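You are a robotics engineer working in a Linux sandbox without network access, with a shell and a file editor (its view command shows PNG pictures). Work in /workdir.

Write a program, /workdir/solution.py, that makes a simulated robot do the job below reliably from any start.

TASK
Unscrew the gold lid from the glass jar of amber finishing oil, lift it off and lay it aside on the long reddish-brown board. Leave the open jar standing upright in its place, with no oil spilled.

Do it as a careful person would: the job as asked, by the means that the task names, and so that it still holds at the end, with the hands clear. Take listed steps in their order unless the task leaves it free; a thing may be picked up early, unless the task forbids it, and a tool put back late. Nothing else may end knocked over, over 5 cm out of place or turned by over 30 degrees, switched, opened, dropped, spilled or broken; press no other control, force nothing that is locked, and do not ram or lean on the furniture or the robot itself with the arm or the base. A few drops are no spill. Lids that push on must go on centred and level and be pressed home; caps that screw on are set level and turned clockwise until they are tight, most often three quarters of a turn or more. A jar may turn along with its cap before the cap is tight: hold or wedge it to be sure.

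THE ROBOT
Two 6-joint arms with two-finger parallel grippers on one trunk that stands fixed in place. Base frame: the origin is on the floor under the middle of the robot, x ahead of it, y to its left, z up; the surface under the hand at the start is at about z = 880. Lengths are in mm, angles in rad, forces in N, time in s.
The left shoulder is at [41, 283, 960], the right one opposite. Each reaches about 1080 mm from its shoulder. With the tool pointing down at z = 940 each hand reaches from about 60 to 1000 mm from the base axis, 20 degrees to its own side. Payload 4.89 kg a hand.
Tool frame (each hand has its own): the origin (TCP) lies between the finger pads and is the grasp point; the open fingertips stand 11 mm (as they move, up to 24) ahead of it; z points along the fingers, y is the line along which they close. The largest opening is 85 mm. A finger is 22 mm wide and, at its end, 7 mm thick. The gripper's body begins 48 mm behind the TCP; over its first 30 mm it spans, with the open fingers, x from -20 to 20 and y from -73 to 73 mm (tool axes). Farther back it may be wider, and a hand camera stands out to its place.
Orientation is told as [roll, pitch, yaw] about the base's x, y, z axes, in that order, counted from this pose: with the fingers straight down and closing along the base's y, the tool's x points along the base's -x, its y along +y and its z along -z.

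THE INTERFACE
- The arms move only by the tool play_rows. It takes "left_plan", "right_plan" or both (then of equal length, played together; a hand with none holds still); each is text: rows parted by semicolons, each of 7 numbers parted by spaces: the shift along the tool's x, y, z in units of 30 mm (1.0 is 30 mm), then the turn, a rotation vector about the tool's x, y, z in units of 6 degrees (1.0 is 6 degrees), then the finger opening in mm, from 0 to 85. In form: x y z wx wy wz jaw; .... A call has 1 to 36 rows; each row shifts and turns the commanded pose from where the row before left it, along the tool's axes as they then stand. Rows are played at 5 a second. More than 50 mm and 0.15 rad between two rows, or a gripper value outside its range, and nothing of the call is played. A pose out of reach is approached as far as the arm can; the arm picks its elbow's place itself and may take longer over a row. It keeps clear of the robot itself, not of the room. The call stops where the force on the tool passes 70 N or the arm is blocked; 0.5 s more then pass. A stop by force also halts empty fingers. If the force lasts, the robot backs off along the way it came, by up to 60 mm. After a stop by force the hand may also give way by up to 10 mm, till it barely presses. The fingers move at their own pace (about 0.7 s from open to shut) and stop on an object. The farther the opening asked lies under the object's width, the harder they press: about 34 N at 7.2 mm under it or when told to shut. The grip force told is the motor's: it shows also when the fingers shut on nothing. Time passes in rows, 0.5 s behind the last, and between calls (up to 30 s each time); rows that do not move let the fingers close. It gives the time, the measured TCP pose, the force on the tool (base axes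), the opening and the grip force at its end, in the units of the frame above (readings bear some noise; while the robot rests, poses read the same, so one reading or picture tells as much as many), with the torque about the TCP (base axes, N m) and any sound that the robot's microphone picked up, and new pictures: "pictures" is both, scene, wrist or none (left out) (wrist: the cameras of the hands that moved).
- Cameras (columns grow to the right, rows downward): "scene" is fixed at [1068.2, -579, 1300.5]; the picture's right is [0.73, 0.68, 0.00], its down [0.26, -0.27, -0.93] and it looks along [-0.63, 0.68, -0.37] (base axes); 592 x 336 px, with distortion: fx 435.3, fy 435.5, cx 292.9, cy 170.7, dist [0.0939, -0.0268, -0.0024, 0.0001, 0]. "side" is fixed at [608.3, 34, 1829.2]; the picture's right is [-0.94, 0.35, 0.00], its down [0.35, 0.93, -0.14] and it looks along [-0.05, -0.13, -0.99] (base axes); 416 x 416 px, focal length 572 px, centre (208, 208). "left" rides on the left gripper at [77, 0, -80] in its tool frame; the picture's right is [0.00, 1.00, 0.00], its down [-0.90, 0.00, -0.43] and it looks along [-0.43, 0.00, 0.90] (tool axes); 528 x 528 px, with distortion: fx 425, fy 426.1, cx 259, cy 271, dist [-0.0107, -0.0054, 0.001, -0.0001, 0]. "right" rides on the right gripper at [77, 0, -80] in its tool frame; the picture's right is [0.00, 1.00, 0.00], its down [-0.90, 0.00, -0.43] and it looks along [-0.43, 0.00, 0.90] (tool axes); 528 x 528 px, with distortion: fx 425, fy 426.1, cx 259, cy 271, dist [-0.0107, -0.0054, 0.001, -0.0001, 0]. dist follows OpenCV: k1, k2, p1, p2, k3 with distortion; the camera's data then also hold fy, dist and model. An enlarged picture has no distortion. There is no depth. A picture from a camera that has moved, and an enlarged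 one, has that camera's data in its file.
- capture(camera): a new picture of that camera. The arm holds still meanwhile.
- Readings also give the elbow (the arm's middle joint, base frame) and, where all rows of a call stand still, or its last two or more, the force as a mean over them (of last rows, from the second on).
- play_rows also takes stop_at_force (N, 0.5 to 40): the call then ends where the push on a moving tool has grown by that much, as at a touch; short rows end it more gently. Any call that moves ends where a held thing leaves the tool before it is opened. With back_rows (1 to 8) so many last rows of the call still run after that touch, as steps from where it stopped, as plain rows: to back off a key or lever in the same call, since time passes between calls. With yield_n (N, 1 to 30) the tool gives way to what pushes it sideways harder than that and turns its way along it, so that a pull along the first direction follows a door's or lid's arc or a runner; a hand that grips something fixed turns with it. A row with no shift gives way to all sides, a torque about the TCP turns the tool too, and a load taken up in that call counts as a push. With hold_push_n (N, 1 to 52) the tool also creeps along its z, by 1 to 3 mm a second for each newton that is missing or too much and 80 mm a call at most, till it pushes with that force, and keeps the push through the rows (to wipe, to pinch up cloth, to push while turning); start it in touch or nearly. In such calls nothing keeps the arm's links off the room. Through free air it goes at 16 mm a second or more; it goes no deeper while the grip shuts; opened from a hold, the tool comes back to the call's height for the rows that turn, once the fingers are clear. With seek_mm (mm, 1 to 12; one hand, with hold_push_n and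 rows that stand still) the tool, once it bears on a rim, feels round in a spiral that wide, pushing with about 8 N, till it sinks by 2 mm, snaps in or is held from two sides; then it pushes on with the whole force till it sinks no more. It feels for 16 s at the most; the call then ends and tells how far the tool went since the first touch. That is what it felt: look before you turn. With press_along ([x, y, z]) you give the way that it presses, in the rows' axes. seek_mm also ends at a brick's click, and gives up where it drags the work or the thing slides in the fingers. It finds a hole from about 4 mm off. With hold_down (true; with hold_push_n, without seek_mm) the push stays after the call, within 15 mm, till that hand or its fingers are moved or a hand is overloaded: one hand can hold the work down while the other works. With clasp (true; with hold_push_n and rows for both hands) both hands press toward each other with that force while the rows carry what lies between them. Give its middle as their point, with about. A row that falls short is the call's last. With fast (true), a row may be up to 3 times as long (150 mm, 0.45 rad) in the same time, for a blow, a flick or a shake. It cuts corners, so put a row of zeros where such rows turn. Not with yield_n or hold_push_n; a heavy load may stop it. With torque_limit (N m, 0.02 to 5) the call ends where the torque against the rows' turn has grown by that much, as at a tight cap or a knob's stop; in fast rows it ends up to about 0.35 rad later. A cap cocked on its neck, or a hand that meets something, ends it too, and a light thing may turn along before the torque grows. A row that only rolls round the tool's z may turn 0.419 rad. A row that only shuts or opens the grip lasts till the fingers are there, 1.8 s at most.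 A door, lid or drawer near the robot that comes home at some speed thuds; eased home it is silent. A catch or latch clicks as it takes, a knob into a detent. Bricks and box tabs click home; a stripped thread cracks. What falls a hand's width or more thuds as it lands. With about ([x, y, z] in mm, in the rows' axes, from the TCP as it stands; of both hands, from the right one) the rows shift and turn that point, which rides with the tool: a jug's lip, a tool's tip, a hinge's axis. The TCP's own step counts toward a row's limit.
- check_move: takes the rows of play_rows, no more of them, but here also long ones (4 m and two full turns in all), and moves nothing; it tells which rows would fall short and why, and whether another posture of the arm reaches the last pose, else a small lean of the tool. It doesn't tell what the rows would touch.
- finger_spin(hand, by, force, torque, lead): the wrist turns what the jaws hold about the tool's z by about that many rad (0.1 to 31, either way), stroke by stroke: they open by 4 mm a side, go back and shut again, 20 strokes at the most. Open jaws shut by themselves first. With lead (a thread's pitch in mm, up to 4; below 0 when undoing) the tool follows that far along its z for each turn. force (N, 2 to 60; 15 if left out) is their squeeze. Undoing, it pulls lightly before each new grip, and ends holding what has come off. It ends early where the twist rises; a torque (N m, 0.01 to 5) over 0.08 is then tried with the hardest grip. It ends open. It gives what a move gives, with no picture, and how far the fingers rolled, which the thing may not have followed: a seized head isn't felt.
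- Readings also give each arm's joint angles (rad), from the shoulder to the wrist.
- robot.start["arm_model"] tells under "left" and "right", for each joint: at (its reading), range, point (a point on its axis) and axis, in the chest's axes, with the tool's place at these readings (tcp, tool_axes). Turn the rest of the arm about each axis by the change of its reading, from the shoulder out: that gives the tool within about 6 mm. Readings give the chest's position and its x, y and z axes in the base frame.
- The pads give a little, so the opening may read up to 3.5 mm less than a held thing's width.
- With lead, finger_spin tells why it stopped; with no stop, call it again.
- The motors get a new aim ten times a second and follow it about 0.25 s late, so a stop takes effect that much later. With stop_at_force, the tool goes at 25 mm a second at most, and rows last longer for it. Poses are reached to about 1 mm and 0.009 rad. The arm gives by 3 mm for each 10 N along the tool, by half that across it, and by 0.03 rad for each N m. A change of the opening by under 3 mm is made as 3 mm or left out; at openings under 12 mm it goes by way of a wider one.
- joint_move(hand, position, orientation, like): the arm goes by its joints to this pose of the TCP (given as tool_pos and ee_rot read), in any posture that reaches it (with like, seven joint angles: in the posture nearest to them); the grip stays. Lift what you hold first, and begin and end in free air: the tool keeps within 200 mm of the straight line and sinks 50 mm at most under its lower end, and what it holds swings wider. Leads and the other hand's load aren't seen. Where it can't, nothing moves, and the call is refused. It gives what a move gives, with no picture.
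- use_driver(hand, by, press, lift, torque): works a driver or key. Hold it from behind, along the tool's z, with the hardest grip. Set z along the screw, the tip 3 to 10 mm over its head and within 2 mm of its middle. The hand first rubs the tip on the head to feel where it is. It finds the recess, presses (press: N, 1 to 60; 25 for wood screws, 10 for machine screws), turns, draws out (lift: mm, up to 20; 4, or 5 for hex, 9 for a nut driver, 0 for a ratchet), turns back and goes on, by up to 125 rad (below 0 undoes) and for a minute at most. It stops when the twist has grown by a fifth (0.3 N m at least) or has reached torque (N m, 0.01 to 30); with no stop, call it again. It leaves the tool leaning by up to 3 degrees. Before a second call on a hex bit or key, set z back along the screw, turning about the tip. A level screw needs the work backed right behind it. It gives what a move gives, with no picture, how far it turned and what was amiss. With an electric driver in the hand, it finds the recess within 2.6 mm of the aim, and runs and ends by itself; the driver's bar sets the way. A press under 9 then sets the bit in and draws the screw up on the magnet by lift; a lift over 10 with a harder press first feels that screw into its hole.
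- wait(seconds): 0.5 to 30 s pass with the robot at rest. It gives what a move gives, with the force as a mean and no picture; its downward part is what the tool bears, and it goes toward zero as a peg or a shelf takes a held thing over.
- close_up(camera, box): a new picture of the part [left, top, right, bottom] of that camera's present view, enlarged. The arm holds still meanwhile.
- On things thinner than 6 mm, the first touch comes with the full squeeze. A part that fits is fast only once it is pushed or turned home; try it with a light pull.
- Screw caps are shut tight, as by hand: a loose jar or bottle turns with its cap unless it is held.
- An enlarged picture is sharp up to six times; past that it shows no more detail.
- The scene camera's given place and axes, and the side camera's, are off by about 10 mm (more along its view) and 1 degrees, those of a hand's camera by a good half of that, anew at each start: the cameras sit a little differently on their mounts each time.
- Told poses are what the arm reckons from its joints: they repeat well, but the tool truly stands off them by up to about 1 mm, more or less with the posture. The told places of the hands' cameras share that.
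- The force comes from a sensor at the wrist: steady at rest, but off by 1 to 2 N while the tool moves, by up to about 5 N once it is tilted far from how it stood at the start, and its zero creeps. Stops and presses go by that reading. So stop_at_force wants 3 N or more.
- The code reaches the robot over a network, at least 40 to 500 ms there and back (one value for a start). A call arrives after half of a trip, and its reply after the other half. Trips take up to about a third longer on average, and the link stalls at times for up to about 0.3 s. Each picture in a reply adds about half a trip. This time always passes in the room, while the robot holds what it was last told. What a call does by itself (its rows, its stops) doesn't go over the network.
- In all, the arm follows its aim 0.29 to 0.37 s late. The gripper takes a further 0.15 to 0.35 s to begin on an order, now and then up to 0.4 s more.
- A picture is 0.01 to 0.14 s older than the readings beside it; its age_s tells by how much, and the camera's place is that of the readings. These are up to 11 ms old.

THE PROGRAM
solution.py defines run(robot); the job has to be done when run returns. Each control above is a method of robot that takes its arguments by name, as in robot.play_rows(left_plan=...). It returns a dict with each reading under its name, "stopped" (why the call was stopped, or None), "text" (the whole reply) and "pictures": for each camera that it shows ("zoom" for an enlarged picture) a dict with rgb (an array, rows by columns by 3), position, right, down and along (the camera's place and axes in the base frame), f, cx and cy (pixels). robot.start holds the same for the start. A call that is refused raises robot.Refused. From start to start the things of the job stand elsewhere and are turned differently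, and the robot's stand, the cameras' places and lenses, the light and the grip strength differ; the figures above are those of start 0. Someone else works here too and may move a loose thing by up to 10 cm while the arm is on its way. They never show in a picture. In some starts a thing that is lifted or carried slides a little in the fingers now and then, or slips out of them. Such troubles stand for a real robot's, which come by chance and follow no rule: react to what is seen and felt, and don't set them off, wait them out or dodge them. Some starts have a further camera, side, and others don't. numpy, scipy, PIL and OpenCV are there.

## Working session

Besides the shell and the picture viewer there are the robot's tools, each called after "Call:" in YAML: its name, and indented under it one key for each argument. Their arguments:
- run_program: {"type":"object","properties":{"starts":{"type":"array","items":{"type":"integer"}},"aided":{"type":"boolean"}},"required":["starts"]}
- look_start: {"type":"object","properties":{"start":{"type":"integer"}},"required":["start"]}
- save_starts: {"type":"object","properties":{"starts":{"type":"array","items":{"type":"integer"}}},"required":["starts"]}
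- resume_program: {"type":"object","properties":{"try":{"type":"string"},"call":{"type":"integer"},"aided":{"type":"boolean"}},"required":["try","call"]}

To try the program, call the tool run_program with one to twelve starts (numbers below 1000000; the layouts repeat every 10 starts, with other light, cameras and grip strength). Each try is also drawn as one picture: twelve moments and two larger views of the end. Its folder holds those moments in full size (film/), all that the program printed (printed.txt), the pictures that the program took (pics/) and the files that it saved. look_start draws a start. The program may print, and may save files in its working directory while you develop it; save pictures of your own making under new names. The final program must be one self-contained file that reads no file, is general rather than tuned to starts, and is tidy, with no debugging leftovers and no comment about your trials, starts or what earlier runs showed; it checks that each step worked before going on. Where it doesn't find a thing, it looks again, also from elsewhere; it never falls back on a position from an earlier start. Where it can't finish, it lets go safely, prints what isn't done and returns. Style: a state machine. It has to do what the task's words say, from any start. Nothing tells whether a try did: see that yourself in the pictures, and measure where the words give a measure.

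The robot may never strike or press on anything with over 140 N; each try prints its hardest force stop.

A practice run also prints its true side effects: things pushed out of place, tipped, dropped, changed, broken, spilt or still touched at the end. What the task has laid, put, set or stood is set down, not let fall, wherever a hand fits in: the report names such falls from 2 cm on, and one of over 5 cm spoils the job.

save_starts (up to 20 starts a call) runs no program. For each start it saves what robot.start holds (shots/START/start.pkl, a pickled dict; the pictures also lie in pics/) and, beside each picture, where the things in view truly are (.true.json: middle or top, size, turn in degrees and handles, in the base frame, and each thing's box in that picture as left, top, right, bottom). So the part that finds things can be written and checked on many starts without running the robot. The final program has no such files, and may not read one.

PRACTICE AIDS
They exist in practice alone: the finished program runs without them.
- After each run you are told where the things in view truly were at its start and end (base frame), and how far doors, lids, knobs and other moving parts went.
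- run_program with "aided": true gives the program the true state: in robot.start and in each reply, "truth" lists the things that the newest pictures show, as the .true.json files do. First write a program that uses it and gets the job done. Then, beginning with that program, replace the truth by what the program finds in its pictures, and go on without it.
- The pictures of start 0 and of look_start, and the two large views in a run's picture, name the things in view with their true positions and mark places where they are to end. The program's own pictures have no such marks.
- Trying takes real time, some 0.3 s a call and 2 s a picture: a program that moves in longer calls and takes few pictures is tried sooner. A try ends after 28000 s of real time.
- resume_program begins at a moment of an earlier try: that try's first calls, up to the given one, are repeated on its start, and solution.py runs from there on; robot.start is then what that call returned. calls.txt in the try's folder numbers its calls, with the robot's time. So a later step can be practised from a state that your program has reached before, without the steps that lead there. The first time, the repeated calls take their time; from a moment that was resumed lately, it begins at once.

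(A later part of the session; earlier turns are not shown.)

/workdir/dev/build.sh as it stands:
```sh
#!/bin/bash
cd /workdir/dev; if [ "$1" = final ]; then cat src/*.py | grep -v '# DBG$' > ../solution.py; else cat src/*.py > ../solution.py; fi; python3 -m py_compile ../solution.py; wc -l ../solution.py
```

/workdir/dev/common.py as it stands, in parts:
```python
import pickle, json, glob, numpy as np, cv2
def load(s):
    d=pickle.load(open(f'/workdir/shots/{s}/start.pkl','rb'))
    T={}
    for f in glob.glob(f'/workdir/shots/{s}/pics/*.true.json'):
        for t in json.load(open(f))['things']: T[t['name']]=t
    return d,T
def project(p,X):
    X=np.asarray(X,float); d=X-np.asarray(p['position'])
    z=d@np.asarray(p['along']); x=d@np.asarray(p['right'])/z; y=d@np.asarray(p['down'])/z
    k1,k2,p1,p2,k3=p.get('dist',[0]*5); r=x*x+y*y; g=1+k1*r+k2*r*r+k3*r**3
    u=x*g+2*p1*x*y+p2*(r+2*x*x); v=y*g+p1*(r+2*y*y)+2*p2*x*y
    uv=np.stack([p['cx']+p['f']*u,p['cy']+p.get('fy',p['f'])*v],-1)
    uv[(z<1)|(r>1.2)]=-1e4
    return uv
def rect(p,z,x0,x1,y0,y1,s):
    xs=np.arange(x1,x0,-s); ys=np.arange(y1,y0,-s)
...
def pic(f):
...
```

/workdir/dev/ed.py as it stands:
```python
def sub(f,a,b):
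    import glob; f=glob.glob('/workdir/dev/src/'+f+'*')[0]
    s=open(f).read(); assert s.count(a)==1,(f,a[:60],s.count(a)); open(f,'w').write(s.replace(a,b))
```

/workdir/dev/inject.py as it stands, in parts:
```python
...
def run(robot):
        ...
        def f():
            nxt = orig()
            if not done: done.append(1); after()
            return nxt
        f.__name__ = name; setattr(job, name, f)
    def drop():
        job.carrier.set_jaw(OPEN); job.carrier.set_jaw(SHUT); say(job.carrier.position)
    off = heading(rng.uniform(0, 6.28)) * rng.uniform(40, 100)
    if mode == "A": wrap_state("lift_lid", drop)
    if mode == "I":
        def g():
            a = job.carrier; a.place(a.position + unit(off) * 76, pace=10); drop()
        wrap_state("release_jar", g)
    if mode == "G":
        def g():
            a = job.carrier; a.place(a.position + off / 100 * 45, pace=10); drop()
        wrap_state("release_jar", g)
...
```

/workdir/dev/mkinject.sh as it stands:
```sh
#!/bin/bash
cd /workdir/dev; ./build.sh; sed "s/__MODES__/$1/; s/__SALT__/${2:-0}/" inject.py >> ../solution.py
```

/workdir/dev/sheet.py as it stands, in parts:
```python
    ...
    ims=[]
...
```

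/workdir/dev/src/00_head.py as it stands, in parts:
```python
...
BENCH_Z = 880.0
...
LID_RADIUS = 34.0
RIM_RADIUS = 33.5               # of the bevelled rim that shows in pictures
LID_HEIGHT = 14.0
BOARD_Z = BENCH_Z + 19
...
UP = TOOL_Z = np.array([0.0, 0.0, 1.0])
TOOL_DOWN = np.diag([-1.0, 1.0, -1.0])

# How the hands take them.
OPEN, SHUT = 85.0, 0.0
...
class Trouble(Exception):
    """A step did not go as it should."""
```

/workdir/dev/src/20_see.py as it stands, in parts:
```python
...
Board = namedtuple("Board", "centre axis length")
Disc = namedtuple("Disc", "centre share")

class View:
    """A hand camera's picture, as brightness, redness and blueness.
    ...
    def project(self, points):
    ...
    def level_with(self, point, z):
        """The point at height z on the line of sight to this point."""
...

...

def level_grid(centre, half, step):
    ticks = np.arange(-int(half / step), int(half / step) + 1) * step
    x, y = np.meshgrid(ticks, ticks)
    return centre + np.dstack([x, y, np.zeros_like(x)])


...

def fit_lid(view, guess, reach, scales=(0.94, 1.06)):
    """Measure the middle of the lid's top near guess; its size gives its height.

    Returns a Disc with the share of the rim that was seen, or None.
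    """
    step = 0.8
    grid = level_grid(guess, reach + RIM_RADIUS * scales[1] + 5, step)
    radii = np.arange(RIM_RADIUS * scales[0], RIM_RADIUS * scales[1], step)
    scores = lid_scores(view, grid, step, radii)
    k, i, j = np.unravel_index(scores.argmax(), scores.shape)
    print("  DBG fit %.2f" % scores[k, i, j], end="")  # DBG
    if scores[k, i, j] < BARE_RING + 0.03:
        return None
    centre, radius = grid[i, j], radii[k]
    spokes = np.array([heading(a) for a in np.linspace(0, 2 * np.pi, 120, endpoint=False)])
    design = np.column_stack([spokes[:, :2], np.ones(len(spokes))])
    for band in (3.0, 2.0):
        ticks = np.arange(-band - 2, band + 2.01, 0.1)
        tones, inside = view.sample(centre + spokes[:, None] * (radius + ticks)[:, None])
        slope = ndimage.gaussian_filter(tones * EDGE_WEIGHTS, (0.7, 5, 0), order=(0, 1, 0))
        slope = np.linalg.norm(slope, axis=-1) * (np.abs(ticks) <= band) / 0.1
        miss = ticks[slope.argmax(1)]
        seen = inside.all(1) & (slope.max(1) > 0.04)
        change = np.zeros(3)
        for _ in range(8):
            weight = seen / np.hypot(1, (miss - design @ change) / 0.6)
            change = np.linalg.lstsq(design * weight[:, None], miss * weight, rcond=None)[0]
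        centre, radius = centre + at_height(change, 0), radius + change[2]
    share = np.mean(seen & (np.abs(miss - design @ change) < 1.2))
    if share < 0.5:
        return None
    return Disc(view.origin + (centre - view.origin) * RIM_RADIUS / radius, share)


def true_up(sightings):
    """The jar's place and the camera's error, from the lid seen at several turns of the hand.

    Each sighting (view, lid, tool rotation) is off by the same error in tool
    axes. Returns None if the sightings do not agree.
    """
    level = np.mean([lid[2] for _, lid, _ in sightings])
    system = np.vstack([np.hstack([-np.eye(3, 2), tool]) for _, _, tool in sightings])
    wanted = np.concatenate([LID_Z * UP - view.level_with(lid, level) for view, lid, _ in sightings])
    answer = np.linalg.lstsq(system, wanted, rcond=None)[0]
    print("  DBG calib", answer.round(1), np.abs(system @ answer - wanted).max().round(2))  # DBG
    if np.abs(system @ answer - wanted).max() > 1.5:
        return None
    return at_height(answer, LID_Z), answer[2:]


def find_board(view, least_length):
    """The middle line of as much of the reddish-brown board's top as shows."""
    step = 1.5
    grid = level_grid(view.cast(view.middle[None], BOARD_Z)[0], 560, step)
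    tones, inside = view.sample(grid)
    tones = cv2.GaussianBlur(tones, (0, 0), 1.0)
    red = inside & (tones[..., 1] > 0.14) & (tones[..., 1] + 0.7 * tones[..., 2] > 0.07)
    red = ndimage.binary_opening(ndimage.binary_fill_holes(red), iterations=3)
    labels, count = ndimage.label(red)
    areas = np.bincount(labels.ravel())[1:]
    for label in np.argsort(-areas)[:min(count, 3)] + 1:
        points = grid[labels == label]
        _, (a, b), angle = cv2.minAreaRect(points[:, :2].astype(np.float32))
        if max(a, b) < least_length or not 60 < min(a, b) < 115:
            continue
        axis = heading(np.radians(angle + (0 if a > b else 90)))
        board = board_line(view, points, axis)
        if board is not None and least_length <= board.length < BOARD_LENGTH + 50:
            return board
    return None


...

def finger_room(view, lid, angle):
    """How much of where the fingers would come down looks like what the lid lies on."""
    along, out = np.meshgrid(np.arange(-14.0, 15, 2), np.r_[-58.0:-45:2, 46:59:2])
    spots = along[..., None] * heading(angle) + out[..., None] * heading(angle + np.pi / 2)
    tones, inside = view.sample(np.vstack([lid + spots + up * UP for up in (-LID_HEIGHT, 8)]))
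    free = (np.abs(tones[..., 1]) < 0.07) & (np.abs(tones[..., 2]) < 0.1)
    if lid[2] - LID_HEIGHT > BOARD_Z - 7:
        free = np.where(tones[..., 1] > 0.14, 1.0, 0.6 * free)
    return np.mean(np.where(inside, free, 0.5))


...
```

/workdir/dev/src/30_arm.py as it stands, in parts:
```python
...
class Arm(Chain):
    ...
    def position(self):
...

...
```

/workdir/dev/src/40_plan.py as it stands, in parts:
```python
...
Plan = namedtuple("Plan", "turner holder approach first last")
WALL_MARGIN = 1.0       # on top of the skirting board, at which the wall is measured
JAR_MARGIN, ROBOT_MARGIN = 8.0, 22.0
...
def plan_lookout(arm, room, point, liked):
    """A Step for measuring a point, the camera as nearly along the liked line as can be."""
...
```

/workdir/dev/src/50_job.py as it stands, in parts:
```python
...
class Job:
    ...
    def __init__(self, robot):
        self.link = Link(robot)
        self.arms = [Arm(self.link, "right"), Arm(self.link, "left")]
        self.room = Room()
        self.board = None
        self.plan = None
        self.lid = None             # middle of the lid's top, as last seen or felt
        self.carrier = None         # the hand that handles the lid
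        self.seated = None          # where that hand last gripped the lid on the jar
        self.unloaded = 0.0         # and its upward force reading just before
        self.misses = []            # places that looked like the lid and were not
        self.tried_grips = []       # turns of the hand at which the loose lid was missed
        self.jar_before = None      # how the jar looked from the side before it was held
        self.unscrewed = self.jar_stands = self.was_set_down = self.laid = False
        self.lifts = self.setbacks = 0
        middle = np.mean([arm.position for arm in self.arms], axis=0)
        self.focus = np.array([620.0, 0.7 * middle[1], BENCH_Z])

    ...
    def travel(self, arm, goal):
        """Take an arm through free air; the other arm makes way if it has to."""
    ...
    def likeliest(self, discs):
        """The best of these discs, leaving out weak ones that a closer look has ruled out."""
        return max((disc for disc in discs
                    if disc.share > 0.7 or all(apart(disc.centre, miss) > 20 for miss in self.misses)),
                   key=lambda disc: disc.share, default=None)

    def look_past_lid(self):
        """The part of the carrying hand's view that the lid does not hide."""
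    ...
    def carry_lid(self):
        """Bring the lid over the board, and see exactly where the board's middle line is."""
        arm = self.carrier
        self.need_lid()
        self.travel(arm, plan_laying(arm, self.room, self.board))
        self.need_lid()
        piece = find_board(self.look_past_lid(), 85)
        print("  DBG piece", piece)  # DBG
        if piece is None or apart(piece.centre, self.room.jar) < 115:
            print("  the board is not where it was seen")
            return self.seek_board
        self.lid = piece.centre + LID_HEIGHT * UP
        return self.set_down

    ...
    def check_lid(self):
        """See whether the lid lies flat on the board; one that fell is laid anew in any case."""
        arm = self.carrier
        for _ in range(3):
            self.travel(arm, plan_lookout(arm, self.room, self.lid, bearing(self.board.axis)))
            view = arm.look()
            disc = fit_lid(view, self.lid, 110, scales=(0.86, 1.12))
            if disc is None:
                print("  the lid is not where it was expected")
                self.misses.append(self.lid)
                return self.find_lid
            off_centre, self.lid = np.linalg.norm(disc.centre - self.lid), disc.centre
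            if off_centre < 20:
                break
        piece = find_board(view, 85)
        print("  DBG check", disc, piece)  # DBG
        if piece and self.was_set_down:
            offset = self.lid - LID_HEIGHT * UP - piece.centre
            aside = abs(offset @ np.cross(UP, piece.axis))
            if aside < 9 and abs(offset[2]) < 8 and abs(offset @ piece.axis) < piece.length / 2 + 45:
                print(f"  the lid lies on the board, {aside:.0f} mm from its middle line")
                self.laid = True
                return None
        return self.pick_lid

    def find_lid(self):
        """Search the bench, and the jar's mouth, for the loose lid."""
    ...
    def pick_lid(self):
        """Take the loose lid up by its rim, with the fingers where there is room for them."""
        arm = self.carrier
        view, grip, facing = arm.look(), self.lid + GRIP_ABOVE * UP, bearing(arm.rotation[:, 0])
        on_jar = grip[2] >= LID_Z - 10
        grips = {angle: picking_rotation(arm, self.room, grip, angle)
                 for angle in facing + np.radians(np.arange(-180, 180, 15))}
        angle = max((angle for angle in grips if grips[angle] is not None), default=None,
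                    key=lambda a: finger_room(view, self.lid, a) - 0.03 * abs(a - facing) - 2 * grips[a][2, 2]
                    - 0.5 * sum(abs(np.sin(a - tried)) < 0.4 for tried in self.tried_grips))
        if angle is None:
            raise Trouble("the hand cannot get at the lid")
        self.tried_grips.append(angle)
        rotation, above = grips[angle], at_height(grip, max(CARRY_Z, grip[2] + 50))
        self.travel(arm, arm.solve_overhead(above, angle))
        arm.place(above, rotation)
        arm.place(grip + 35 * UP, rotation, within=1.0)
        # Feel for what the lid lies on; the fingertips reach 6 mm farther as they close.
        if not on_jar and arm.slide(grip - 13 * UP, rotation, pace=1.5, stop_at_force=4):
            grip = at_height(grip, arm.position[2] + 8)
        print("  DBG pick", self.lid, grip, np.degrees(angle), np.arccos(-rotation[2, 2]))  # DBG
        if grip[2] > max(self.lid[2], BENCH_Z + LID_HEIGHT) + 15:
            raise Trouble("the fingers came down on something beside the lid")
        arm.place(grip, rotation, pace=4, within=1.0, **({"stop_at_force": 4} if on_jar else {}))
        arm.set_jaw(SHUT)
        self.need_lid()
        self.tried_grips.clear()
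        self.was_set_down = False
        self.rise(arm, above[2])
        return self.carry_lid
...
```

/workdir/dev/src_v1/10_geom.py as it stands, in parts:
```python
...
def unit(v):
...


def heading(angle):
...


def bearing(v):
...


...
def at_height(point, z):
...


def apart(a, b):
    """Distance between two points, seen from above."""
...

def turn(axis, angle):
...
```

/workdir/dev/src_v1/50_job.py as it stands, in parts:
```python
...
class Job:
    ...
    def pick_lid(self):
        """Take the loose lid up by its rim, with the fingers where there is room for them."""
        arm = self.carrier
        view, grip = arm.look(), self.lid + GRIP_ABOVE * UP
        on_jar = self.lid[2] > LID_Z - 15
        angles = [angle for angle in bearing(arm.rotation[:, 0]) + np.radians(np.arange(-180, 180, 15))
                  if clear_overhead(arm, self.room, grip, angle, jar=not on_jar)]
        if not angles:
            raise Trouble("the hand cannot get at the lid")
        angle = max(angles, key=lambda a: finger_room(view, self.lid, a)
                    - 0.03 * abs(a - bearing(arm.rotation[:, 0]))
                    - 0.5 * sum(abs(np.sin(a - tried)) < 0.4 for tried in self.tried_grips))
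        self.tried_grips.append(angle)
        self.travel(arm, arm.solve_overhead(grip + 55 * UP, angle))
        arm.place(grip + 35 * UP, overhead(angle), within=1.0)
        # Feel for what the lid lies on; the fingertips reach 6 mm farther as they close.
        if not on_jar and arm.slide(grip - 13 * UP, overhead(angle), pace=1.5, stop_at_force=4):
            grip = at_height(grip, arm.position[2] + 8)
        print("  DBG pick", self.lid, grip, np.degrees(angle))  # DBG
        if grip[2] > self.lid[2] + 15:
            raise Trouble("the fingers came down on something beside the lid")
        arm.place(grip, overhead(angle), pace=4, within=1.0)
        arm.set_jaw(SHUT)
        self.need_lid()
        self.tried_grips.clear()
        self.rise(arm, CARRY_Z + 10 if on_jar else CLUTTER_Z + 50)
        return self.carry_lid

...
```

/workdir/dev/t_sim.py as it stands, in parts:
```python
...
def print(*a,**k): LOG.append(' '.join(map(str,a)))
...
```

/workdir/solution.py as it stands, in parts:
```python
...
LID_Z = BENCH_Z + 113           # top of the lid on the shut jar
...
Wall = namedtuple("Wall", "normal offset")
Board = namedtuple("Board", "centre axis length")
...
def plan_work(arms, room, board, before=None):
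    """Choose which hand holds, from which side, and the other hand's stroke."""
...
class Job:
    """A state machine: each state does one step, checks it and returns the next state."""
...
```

```bash
cd /workdir/dev; python3 - <<'EOF'
from ed import sub
sub('40','WALL_MARGIN = 1.0 ','WALL_MARGIN = 4.0 ')
sub('20','Disc = namedtuple("Disc", "centre share")','Disc = namedtuple("Disc", "centre share level", defaults=[True])')
sub('20','''def level_grid(centre, half, step):
    ticks = np.arange(-int(half / step), int(half / step) + 1) * step
    x, y = np.meshgrid(ticks, ticks)
    return centre + np.dstack([x, y, np.zeros_like(x)])
''','''def plane_grid(centre, half, step, plane=LEVEL):
    ticks = np.arange(-int(half / step), int(half / step) + 1) * step
    x, y = np.meshgrid(ticks, ticks)
    return centre + np.dstack([x, y, np.zeros_like(x)]) @ plane.T
''')
s=open('src/20_see.py').read().replace('level_grid','plane_grid'); open('src/20_see.py','w').write(s)
sub('00','TOOL_DOWN = np.diag([-1.0, 1.0, -1.0])\n','LEVEL = np.eye(3)\nTOOL_DOWN = np.diag([-1.0, 1.0, -1.0])\n')
sub('20','def fit_lid(view, guess, reach, scales=(0.94, 1.06)):','def fit_lid(view, guess, reach, scales, plane=LEVEL):')
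sub('20','RIM_RADIUS * scales[1] + 5, step)','RIM_RADIUS * scales[1] + 5, step, plane)')
sub('20','''    for band in (3.0, 2.0):
''','''    spokes = spokes @ plane.T
    for band in (3.0, 2.0):
''')
sub('20','centre + at_height(change, 0), radius','centre + plane @ at_height(change, 0), radius')
sub('20','''    return Disc(view.origin + (centre - view.origin) * RIM_RADIUS / radius, share)
''','''    return Disc(view.origin + (centre - view.origin) * RIM_RADIUS / radius, share, plane is LEVEL)


def fit_loose_lid(view, guess):
    """Measure a lid that may lie at any height, or lean on something."""
    scales = (0.86, 1.12)
    flat = fit_lid(view, guess, 110, scales)
    if flat and flat.share > 0.88:
        return flat
    near = view.level_with(flat.centre, guess[2]) if flat else guess
    leaning = [fit_lid(view, near, 35, scales, turn(heading(angle), tilt))
               for tilt in (0.3, 0.55) for angle in np.radians(np.arange(0, 360, 30))]
    return max(filter(None, [flat, *leaning]), key=lambda disc: disc.share + 0.1 * disc.level, default=None)
''')
sub('20','''    print("  DBG fit %.2f" % scores[k, i, j], end="")  # DBG
''','')
sub('20','def finger_room(view, lid, angle):','def finger_room(view, lid, level, angle):')
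sub('20','    if lid[2] - LID_HEIGHT > BOARD_Z - 7:','    if level and lid[2] - LID_HEIGHT > BOARD_Z - 7:')
sub('50','finger_room(view, self.lid, a)','finger_room(view, self.lid, self.lid_level, a)')
sub('50','disc = fit_lid(view, self.lid, 110, scales=(0.86, 1.12))','disc = fit_loose_lid(view, self.lid)')
sub('50','''            off_centre, self.lid = np.linalg.norm(disc.centre - self.lid), disc.centre
''','''            off_centre = np.linalg.norm(disc.centre - self.lid)
            self.lid, self.lid_level = disc.centre, disc.level
''')
sub('50','if piece and self.was_set_down:','if piece and disc.level and self.was_set_down:')
sub('50','''        for _ in range(3):
            self.travel(arm, plan_lookout(arm, self.room, self.lid, bearing(self.board.axis)))
''','''        side = bearing(self.board.axis) + (0 if self.was_set_down else len(self.misses) * np.pi / 2)
        for _ in range(3):
            self.travel(arm, plan_lookout(arm, self.room, self.lid, side))
''')
sub('50','''        """The best of these discs, leaving out weak ones that a closer look has ruled out."""
        return max((disc for disc in discs
                    if disc.share > 0.7 or all(apart(disc.centre, miss) > 20 for miss in self.misses)),
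''','''        """The best of these discs, leaving out weak ones that two closer looks have ruled out."""
        return max((disc for disc in discs
                    if disc.share > 0.7 or sum(apart(disc.centre, miss) < 20 for miss in self.misses) < 2),
''')
sub('50','''        self.carrier = None ''','''        self.lid_level = True       # whether it then lay flat
        self.carrier = None ''')
EOF
./build.sh; cat > t_loose.py <<'EOF'
from common import *
import time
exec(''.join(open(f).read() for f in sorted(glob.glob('src/[0-2]*.py'))))
np.set_printoptions(precision=1,suppress=True,legacy='1.25')
ims=[]
for r,f,g in (('012_start14','085',(533,22)),('009_start1','085',(690,-12)),('010_start10','084',(804,-20)),('010_start10','087',(820,-10)),('009_start6','088',(518,33)),('009_start6','092',(518,33))):
    p=pic(f'../runs/{r}/pics/{f}_right.png'); v=View(p,wood=View(pic(f'../runs/{r}/pics/003_right.png')).wood)
    t=time.time(); d=fit_loose_lid(v,at_height(g,904)); print(r,d,'%.1fs'%(time.time()-t))
    im=p['rgb']
    if d:
        a=max(np.radians(np.arange(0,180,15)),key=lambda a:finger_room(v,d.centre,d.level,a))
        P=lambda x:tuple(v.project(x).astype(int).tolist())
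        cv2.circle(im,P(d.centre),3,(255,0,0),-1); cv2.line(im,P(d.centre+46*heading(a+np.pi/2)),P(d.centre-46*heading(a+np.pi/2)),(0,0,255),1)
    ims.append(im[50:400,90:440])
cv2.imwrite('/tmp/a.png',np.vstack([np.hstack(ims[:3]),np.hstack(ims[3:])])[...,::-1])
EOF
python3 t_loose.py
```

```text
1299 ../solution.py
012_start14 Disc(centre=array([528.2,   7.4, 919.2]), share=0.625, level=False) 2.4s
009_start1 Disc(centre=array([686.7, -12.9, 907.7]), share=0.8916666666666667, level=False) 2.4s
010_start10 Disc(centre=array([834.9, -11.9, 877.3]), share=0.7166666666666667, level=False) 2.4s
010_start10 Disc(centre=array([830.4, -13.9, 884.4]), share=0.8166666666666667, level=False) 2.4s
009_start6 Disc(centre=array([520.9,  36.7, 881.5]), share=0.7916666666666666, level=True) 2.4s
009_start6 Disc(centre=array([520.2,  38.5, 876.5]), share=0.8916666666666667, level=False) 2.4s
```

View /tmp/a.png

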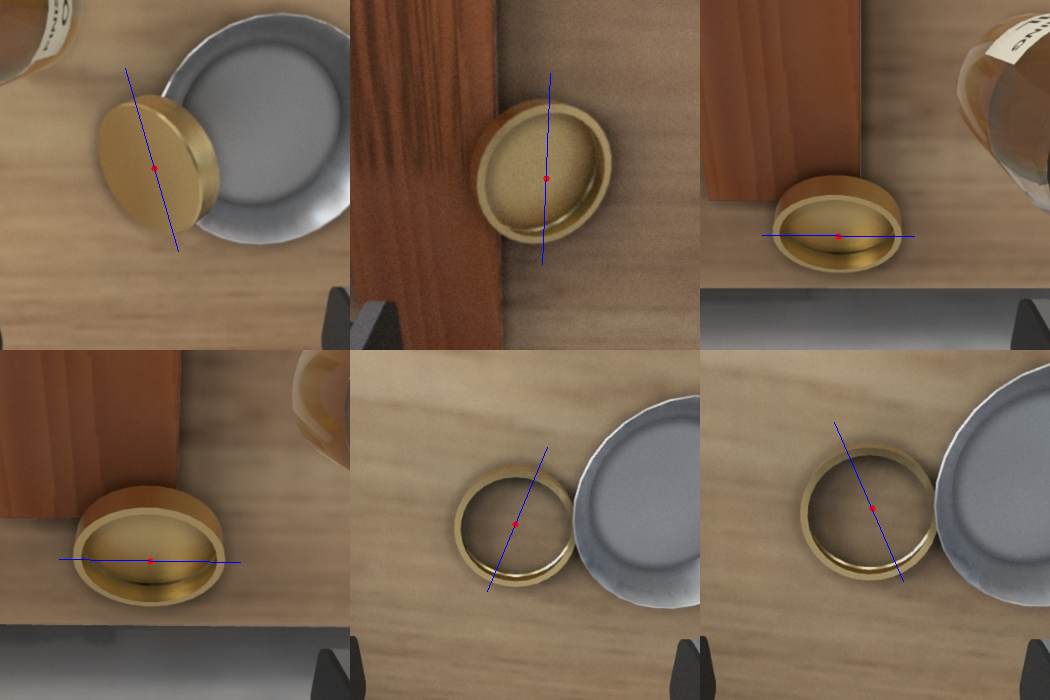

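```bash
cd /workdir/dev; python3 - <<'EOF'
from ed import sub
s=open('src/20_see.py').read()
a=s.index('def fit_loose_lid('); b=s.index('def true_up(')
s=s[:a]+'''def fit_loose_lid(view, guess):
    """Measure a lid that may lie at any height over the bench, or lean on something."""
    scales = (0.86, 1.12)
    disc = fit_lid(view, guess, 110, scales)
    if disc is None or disc.share < 0.88:
        near = view.level_with(disc.centre, guess[2]) if disc else guess
        leaning = [fit_lid(view, near, 35, scales, turn(heading(angle), tilt))
                   for tilt in (0.3, 0.55) for angle in np.radians(np.arange(0, 360, 30))]
        disc = max(filter(None, [disc, *leaning]), key=lambda d: d.share + 0.1 * d.level, default=None)
    if disc is None:
        return None
    lowest = BENCH_Z + LID_HEIGHT + (0 if disc.level else 6)
    return disc._replace(centre=view.level_with(disc.centre, max(disc.centre[2], lowest)))


'''+s[b:]
open('src/20_see.py','w').write(s)
sub('50','''                self.laid = True
                return None
        return self.pick_lid
''','''                self.laid = True
                return None
        self.was_set_down = False
        raise Trouble("the lid does not lie well on the board")
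''')
sub('50','''        piece = find_board(view, 85)
        print("  DBG check", disc, piece)  # DBG
        if piece and disc.level and self.was_set_down:
''','''        print("  DBG check", disc)  # DBG
        if not self.was_set_down:
            return self.pick_lid
        piece = find_board(view, 85)
        if piece and disc.level:
''')
sub('50','if grip[2] > max(self.lid[2], BENCH_Z + LID_HEIGHT) + 15:','if grip[2] > self.lid[2] + 15:')
s=open('inject.py').read()
s=s.replace('''    if mode == "A":''','''    if mode in "GI" and off[0] + off[1] > 0.6 * np.linalg.norm(off) and robot.start["left_tool_pos"][1] > 300: off = -off
    if mode == "A":''')
open('inject.py','w').write(s)
EOF
./mkinject.sh IIH 3; python3 -c "
from common import *
print([load(s)[0]['left_tool_pos'] for s in range(10)])"; grep -h "DBG check" ../runs/0*/log.txt | grep -o "length=[0-9]*\|None" | tr '\n' ' '
```

```text
1305 ../solution.py
[[514.9, 221.9, 1193.7], [462.4, 104.8, 1169.2], [545.0, 131.5, 1133.5], [550.3, 284.3, 1152.1], [530.8, 181.1, 1159.8], [468.5, 453.4, 1137.9], [451.1, 146.7, 1224.9], [460.6, 111.3, 1217.0], [452.3, 142.7, 1200.6], [538.4, 266.3, 1212.9]]
length=85 length=222 length=129 length=154 length=162 length=272 length=228 length=195 length=290 length=92 length=195 length=146 length=282 length=278 length=280 length=145 length=205 length=321 length=157 length=212 length=93 length=266 length=275 length=147 length=273 length=142 length=226 length=171 length=280 length=211 length=217 length=280 length=210 length=94 length=231 length=92 length=172 length=266 length=322 length=147 length=326 length=94 None length=281 length=276 length=273 None length=201 length=354 length=91 None length=99 length=282 length=140 length=137 length=192 length=210 length=94 length=266 length=273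 length=90 length=309 length=206 length=341 length=149 length=145 None length=184 
```

```bash
cd /workdir/dev; python3 - <<'EOF'
from ed import sub
sub('20','''def find_board(view, least_length):
    """The middle line of as much of the reddish-brown board's top as shows."""
''','''def find_board(view, least_length=72, lid=None):
    """The middle line of as much of the reddish-brown board's top as shows, or None.

    A lid that lies on the board is taken as part of it, so as not to cut it in two.
    """
''')
sub('20','''    red = ndimage.binary_opening(''','''    if lid is not None:
        red |= np.linalg.norm(grid - view.level_with(lid - LID_HEIGHT / 2 * UP, BOARD_Z), axis=-1) < 42
    red = ndimage.binary_opening(''')
sub('50','find_board(self.look_past_lid(), 85)','find_board(self.look_past_lid())')
sub('50','''        piece = find_board(view, 85)
''','''        piece = find_board(view, lid=self.lid)
        print("  DBG cpiece", piece)  # DBG
''')
sub('50','abs(offset @ piece.axis) < piece.length / 2 + 45:','abs(offset @ piece.axis) < piece.length / 2 + 45:')
s=open('inject.py').read()
s=s.replace('''    if mode in "GI" and off[0] + off[1] > 0.6 * np.linalg.norm(off) and robot.start["left_tool_pos"][1] > 300: off = -off
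''','''    def safe(o): return -o if o @ job.room.wall.normal > 0 and job.room.wall.offset - job.room.jar @ job.room.wall.normal < 260 else o
''').replace('unit(off) * 76','unit(safe(off)) * 76').replace('off / 100 * 45','safe(off) / 100 * 45')
open('inject.py','w').write(s)
EOF
./mkinject.sh IIH 3
```

```text
1311 ../solution.py
```

Call:
run_program:
  starts: [14,15,8,9]
  aided: true

```text
start 14: the program ran to its end; ended at 248 s after 123 calls; force stops 0; side effects: none; picture: runs/014_start14/film.png
truly, at the start (base frame, mm): finishing oil jar middle [526.0, -86.0, 935.0], turned -46.0 degrees; cherry board middle [739.0, -138.0, 889.0], turned 45.0 degrees; oil jar lid middle [526.0, -86.0, 986.0], turned -46.0 degrees; oil dish middle [484.0, 46.0, 895.0], turned 45.0 degrees; waxing block middle [615.0, 205.0, 892.0], turned 45.0 degrees
truly, at the end (base frame, mm): finishing oil jar middle [526.0, -86.0, 935.0], turned -46.0 degrees; cherry board middle [739.0, -138.0, 889.0], turned 45.0 degrees; oil jar lid middle [493.0, 39.0, 891.0], turned -123.0 degrees; oil dish middle [487.0, 44.0, 895.0], turned 44.0 degrees; waxing block middle [615.0, 205.0, 892.0], turned 45.0 degrees; rough-faced maple board middle [817.0, -216.0, 891.0], turned 45.0 degrees; top finishing chest drawer middle [732.0, -215.0, 748.0], slid to 0.0 (shut 0.0, open 373.0)
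truly, parts that move: top finishing chest drawer slides from 0 (shut) to 373 (open) mm: 0 at the start, 0 to 0 on the way, 0 at the end
setback INJECT I [ 528.7  -11.4 1026.6]
  setback: the lid has left the fingers
  setback: the fingers came down on something beside the lid
  setback: the fingers came down on something beside the lid
  setback: the fingers came down on something beside the lid
  setback: the fingers came down on something beside the lid
  setback: the fingers came down on something beside the lid
Not done: the lid is off the jar, but was not seen lying on the board.

start 15: the program ran to its end; ended at 153 s after 85 calls; force stops 0; side effects: none; picture: runs/014_start15/film.png
truly, at the start (base frame, mm): finishing oil jar middle [710.0, 225.0, 935.0], turned 80.0 degrees; cherry board middle [739.0, -67.0, 889.0], turned 45.0 degrees; waxing block middle [615.0, 276.0, 892.0], turned 45.0 degrees; oil jar lid middle [710.0, 225.0, 986.0], turned 80.0 degrees; oil dish middle [484.0, 117.0, 895.0], turned 45.0 degrees; rough-faced maple board middle [817.0, -145.0, 891.0], turned 45.0 degrees
truly, at the end (base frame, mm): finishing oil jar middle [709.0, 226.0, 935.0], turned 81.0 degrees; cherry board middle [739.0, -67.0, 889.0], turned 45.0 degrees; oil jar lid middle [735.0, -73.0, 906.0], turned 60.0 degrees; rough-faced maple board middle [817.0, -145.0, 891.0], turned 45.0 degrees; oiling block middle [799.0, -304.0, 893.0], turned 135.0 degrees; top finishing chest drawer middle [732.0, -145.0, 748.0], slid to 0.0 (shut 0.0, open 373.0); beeswax block middle [997.0, -106.0, 893.0], turned 135.0 degrees; oil dish middle [484.0, 117.0, 895.0], turned 45.0 degrees; waxing block middle [615.0, 276.0, 892.0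], turned 45.0 degrees; cotton rag middle [1001.0, -315.0, 883.0], its own corners [[821.0, -318.0, 881.0], [993.0, -488.0, 882.0], [1177.0, -311.0, 881.0], [1004.0, -136.0, 880.0]], 96% lying open
truly, parts that move: top finishing chest drawer slides from 0 (shut) to 373 (open) mm: 0 at the start, 0 to 0 on the way, 0 at the end; second finishing chest drawer slides from 0 (shut) to 373 (open) mm: 0 at the start, 0 to 0 on the way, 0 at the end
setback INJECT I [ 638.7  197.6 1025.7]
  setback: the lid has left the fingers
Done: the lid lies on the board and the open jar stands in its place.

start 8: the program ran to its end; ended at 176 s after 84 calls; force stops 0; side effects: none; picture: runs/014_start8/film.png
truly, at the start (base frame, mm): finishing oil jar middle [591.0, -88.0, 935.0], turned -6.0 degrees; cherry board middle [709.0, -158.0, 889.0], turned 40.0 degrees; oil dish middle [484.0, 46.0, 895.0], turned 45.0 degrees; oil jar lid middle [591.0, -88.0, 986.0], turned -6.0 degrees; waxing block middle [615.0, 205.0, 892.0], turned 45.0 degrees; oiling block middle [799.0, -375.0, 893.0], turned 135.0 degrees
truly, at the end (base frame, mm): finishing oil jar middle [591.0, -89.0, 935.0], turned -7.0 degrees; cherry board middle [709.0, -158.0, 889.0], turned 40.0 degrees; oil jar lid middle [760.0, -114.0, 906.0], turned -98.0 degrees; rough-faced maple board middle [817.0, -216.0, 891.0], turned 45.0 degrees; beeswax block middle [997.0, -177.0, 893.0], turned 135.0 degrees; oiling block middle [799.0, -375.0, 893.0], turned 135.0 degrees; top finishing chest drawer middle [732.0, -215.0, 748.0], slid to 0.0 (shut 0.0, open 373.0); oil dish middle [484.0, 46.0, 895.0], turned 45.0 degrees; waxing block middle [615.0, 205.0, 892.0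], turned 45.0 degrees; cotton rag middle [1001.0, -385.0, 883.0], its own corners [[821.0, -389.0, 881.0], [993.0, -559.0, 882.0], [1177.0, -381.0, 881.0], [1004.0, -207.0, 880.0]], 96% lying open
truly, parts that move: top finishing chest drawer slides from 0 (shut) to 373 (open) mm: 0 at the start, 0 to 0 on the way, 0 at the end; second finishing chest drawer slides from 0 (shut) to 373 (open) mm: 0 at the start, 0 to 0 on the way, 0 at the end
setback INJECT I [ 653.4  -44.5 1025.6]
  setback: the lid has left the fingers
Done: the lid lies on the board and the open jar stands in its place.

start 9: the program ran to its end; ended at 147 s after 84 calls; force stops 0; side effects: none; picture: runs/014_start9/film.png
truly, at the start (base frame, mm): finishing oil jar middle [610.0, 27.0, 935.0], turned 101.0 degrees; cherry board middle [687.0, -105.0, 889.0], turned 60.0 degrees; oil jar lid middle [610.0, 27.0, 986.0], turned 101.0 degrees; waxing block middle [580.0, 170.0, 892.0], turned 45.0 degrees; oil dish middle [449.0, 11.0, 895.0], turned 45.0 degrees; rough-faced maple board middle [781.0, -251.0, 891.0], turned 45.0 degrees; oiling block middle [764.0, -410.0, 893.0], turned 135.0 degrees
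truly, at the end (base frame, mm): finishing oil jar middle [611.0, 29.0, 935.0], turned 102.0 degrees; cherry board middle [687.0, -105.0, 889.0], turned 60.0 degrees; oil jar lid middle [670.0, -132.0, 906.0], turned 59.0 degrees; rough-faced maple board middle [781.0, -251.0, 891.0], turned 45.0 degrees; oil dish middle [449.0, 11.0, 895.0], turned 45.0 degrees; top finishing chest drawer middle [697.0, -251.0, 748.0], slid to 0.0 (shut 0.0, open 373.0); oiling block middle [764.0, -410.0, 893.0], turned 135.0 degrees; beeswax block middle [961.0, -212.0, 893.0], turned 135.0 degrees; waxing block middle [580.0, 170.0, 892.0], turned 45.0 degrees; cotton rag middle [965.0, -421.0, 883.0], its own corners [[786.0, -424.0, 881.0], [958.0, -594.0, 882.0], [1141.0, -417.0, 881.0], [969.0, -242.0, 880.0]], 96% lying open
truly, parts that move: top finishing chest drawer slides from 0 (shut) to 373 (open) mm: 0 at the start, 0 to 0 on the way, 0 at the end; second finishing chest drawer slides from 0 (shut) to 373 (open) mm: 0 at the start, 0 to 0 on the way, 0 at the end
setback INJECT I [ 543.5   -2.  1027.3]
  setback: the lid has left the fingers
Done: the lid lies on the board and the open jar stands in its place.
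```

```bash
cd /workdir/dev; grep "DBG pick" ../runs/014_start14/log.txt; grep -h "cpiece" ../runs/014*/log.txt | grep -o "length=[0-9]*"; grep -n "check_lid" ../runs/014_start14/log.txt | head -1; sed -n 62,76p ../runs/014_start14/calls.txt | tr '\n' ';'; python3 sheet.py /tmp/a.png 2 450 $(ls ../runs/014_start14/pics/*.png | sed -n '19p;$p')
```

```text
  DBG pick [490.38  40.18 901.41] [490.38  40.18 927.6 ] -164.67903840515189 0.0
  DBG pick [492.84  39.37 901.09] [492.84  39.37 927.9 ] -134.39255950758647 0.0
  DBG pick [493.21  37.56 901.58] [493.21  37.56 927.9 ] -194.6217426256388 0.0
  DBG pick [493.08  37.73 901.25] [493.08  37.73 927.8 ] -104.39255950758648 0.0
  DBG pick [493.02  37.89 901.38] [493.02  37.89 927.4 ] -224.79362996417805 0.0
length=286
length=352
length=309
26:[ 125.2 s] check_lid
62 125.5 s capture;63 125.8 s capture;64 128.6 s play_rows;65 133.0 s play_rows;66 133.3 s capture;67 133.9 s capture;68 136.0 s play_rows;69 137.2 s play_rows;70 139.1 s play_rows;71 143.5 s play_rows;72 145.0 s play_rows;73 147.1 s play_rows;74 151.5 s play_rows;75 153.2 s play_rows;76 153.5 s capture;
```

View /tmp/a.png

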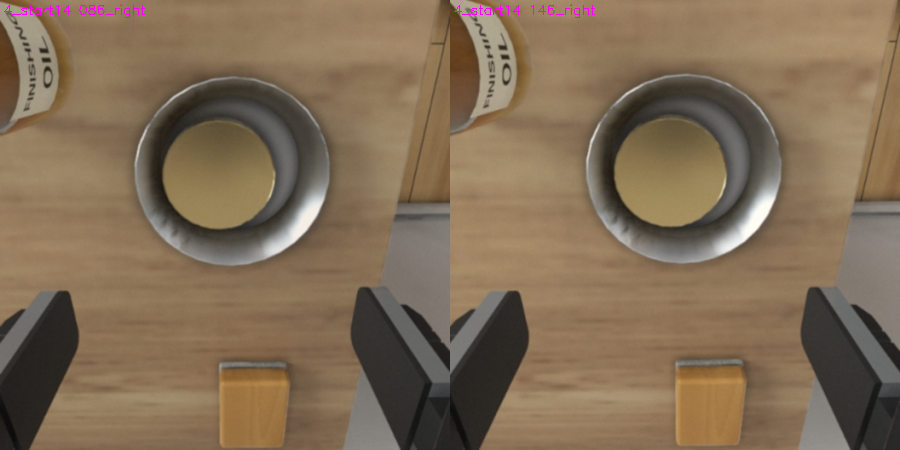

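```bash
cd /workdir/dev; python3 - <<'EOF'
from ed import sub
sub('00','OPEN, SHUT = 85.0, 0.0\n','OPEN, NARROW, SHUT = 85.0, 74.0, 0.0\n')
sub('50','''        self.tried_grips.append(angle)
''','''        arm.jaw = NARROW if self.tried_grips else OPEN
        self.tried_grips.append(angle)
''')
sub('50','''        # Feel for what the lid lies on; the fingertips reach 6 mm farther as they close.
''','''        # Feel for what the lid lies on, and leave room: the fingertips advance as they close.
''')
sub('50','arm.position[2] + 8)','arm.position[2] + 0.47 * (arm.jaw - 2 * LID_RADIUS))')
EOF
./mkinject.sh IIH 3
```

```text
1312 ../solution.py
```

Call:
run_program:
  starts: [14]
  aided: true

```text
start 14: the program ran to its end; ended at 175 s after 85 calls; force stops 0; side effects: none; picture: runs/015_start14/film.png
truly, at the start (base frame, mm): finishing oil jar middle [526.0, -86.0, 935.0], turned -46.0 degrees; cherry board middle [739.0, -138.0, 889.0], turned 45.0 degrees; oil jar lid middle [526.0, -86.0, 986.0], turned -46.0 degrees; oil dish middle [484.0, 46.0, 895.0], turned 45.0 degrees; waxing block middle [615.0, 205.0, 892.0], turned 45.0 degrees
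truly, at the end (base frame, mm): finishing oil jar middle [527.0, -86.0, 935.0], turned -45.0 degrees; cherry board middle [739.0, -138.0, 889.0], turned 45.0 degrees; oil jar lid middle [736.0, -154.0, 906.0], turned -14.0 degrees; rough-faced maple board middle [817.0, -216.0, 891.0], turned 45.0 degrees; oiling block middle [799.0, -375.0, 893.0], turned 135.0 degrees; beeswax block middle [997.0, -177.0, 893.0], turned 135.0 degrees; top finishing chest drawer middle [732.0, -215.0, 748.0], slid to 0.0 (shut 0.0, open 373.0); oil dish middle [484.0, 50.0, 895.0], turned 46.0 degrees; cotton rag middle [1000.0, -386.0, 883.0], its own corners [[821.0, -389.0, 881.0], [993.0, -559.0, 882.0], [1177.0, -381.0, 881.0], [1004.0, -207.0, 880.0]], 96% lying open; waxing block middle [615.0, 205.0, 892.0], turned 45.0 degrees
truly, parts that move: top finishing chest drawer slides from 0 (shut) to 373 (open) mm: 0 at the start, 0 to 0 on the way, 0 at the end; second finishing chest drawer slides from 0 (shut) to 373 (open) mm: 0 at the start, 0 to 0 on the way, 0 at the end
setback INJECT I [ 530.8   -9.8 1026.3]
  setback: the lid has left the fingers
Done: the lid lies on the board and the open jar stands in its place.
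```

```bash
cd /workdir; grep "DBG pick\|DBG check" runs/015_start14/log.txt
```

```text
  DBG check Disc(centre=array([524.47,  10.07, 911.06]), share=0.675, level=False)
  DBG pick [524.47  10.07 911.06] [524.47  10.07 916.06] -224.90822152320422 0.0
  DBG check Disc(centre=array([ 735.67, -154.53,  915.88]), share=1.0, level=True)
```

```bash
cd /workdir/dev; python3 - <<'EOF'
from ed import sub
sub('50','if aside < 9 and','if aside < 6 and')
sub('50','abs(offset @ piece.axis) < piece.length / 2 + 45:','abs(offset @ piece.axis) < piece.length / 2:')
EOF
./build.sh; cd ..; C=$(grep -o "DBG calib \[[^]]*" runs/014_start14/log.txt | sed 's/.*\[//' | awk '{print $3","$4","$5}'); echo $C; cat >> solution.py <<EOF

def run(robot):
    j=Job(robot); j.focus=np.array([620.,-30,880]); j.room.jar=np.array([526.,-86,LID_Z]); j.room.wall=Wall(unit([1,1,0]),735)
    j.board=Board(np.array([739.,-138,899]),unit([1,1,0]),355); j.plan=plan_work(j.arms,j.room,j.board); j.carrier=j.plan.turner
    j.carrier.camera_error=np.array([$C]); j.unscrewed=j.jar_stands=True; j.survey=j.find_lid; j.run()
EOF
```

```text
1312 ../solution.py
-6.6,2.6,0.8
```

Call:
resume_program:
  try: "014_start14"
  call: 63
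  aided: true

```text
start 14: the program ran to its end; ended at 278 s after 74 calls; force stops 0; side effects: none; picture: runs/016_start14/film.png
truly, at the start (base frame, mm): finishing oil jar middle [526.0, -86.0, 935.0], turned -46.0 degrees; cherry board middle [739.0, -138.0, 889.0], turned 45.0 degrees; oil jar lid middle [526.0, -86.0, 986.0], turned -46.0 degrees; oil dish middle [484.0, 46.0, 895.0], turned 45.0 degrees; waxing block middle [615.0, 205.0, 892.0], turned 45.0 degrees
truly, at the end (base frame, mm): finishing oil jar middle [526.0, -86.0, 935.0], turned -46.0 degrees; cherry board middle [739.0, -138.0, 889.0], turned 45.0 degrees; oil jar lid middle [502.0, 32.0, 891.0], turned -119.0 degrees; oil dish middle [497.0, 35.0, 895.0], turned 47.0 degrees; waxing block middle [615.0, 205.0, 892.0], turned 45.0 degrees; rough-faced maple board middle [817.0, -216.0, 891.0], turned 45.0 degrees; top finishing chest drawer middle [732.0, -215.0, 748.0], slid to 0.0 (shut 0.0, open 373.0)
truly, parts that move: top finishing chest drawer slides from 0 (shut) to 373 (open) mm: 0 at the start, 0 to 0 on the way, 0 at the end
  setback: the fingers came down on something beside the lid
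  setback: the fingers came down on something beside the lid
  setback: the fingers came down on something beside the lid
  setback: the fingers came down on something beside the lid
  setback: the fingers came down on something beside the lid
  setback: the fingers came down on something beside the lid
Not done: the lid is off the jar, but was not seen lying on the board.
```

```bash
cd /workdir; grep "DBG pick\|DBG check\|touch\|inhand" runs/016_start14/log.txt; dev/build.sh
```

```text
  DBG check Disc(centre=array([490.63,  40.05, 901.18]), share=1.0, level=True)
  DBG pick [490.63  40.05 901.18] [490.63  40.05 927.79] -164.39255950758647 0.0
  DBG check Disc(centre=array([490.91,  39.43, 901.16]), share=1.0, level=True)
  DBG pick [490.91  39.43 901.16] [490.91  39.43 921.12] -134.39255950758647 0.0
  DBG check Disc(centre=array([493.57,  35.98, 901.3 ]), share=1.0, level=True)
  DBG pick [493.57  35.98 901.3 ] [493.57  35.98 921.02] -194.6217426256388 0.0
  DBG check Disc(centre=array([493.68,  33.64, 901.38]), share=1.0, level=True)
  DBG pick [493.68  33.64 901.38] [493.68  33.64 917.02] -224.67903840515189 0.0
  DBG check Disc(centre=array([495.23,  32.34, 901.62]), share=1.0, level=True)
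  DBG pick [495.23  32.34 901.62] [495.23  32.34 921.72] -104.50715106661266 0.16999999999999968
  DBG check Disc(centre=array([497.97,  31.47, 901.16]), share=1.0, level=True)
  DBG pick [497.97  31.47 901.16] [497.97  31.47 920.42] -254.27796794856027 0.0
1312 ../solution.py
```

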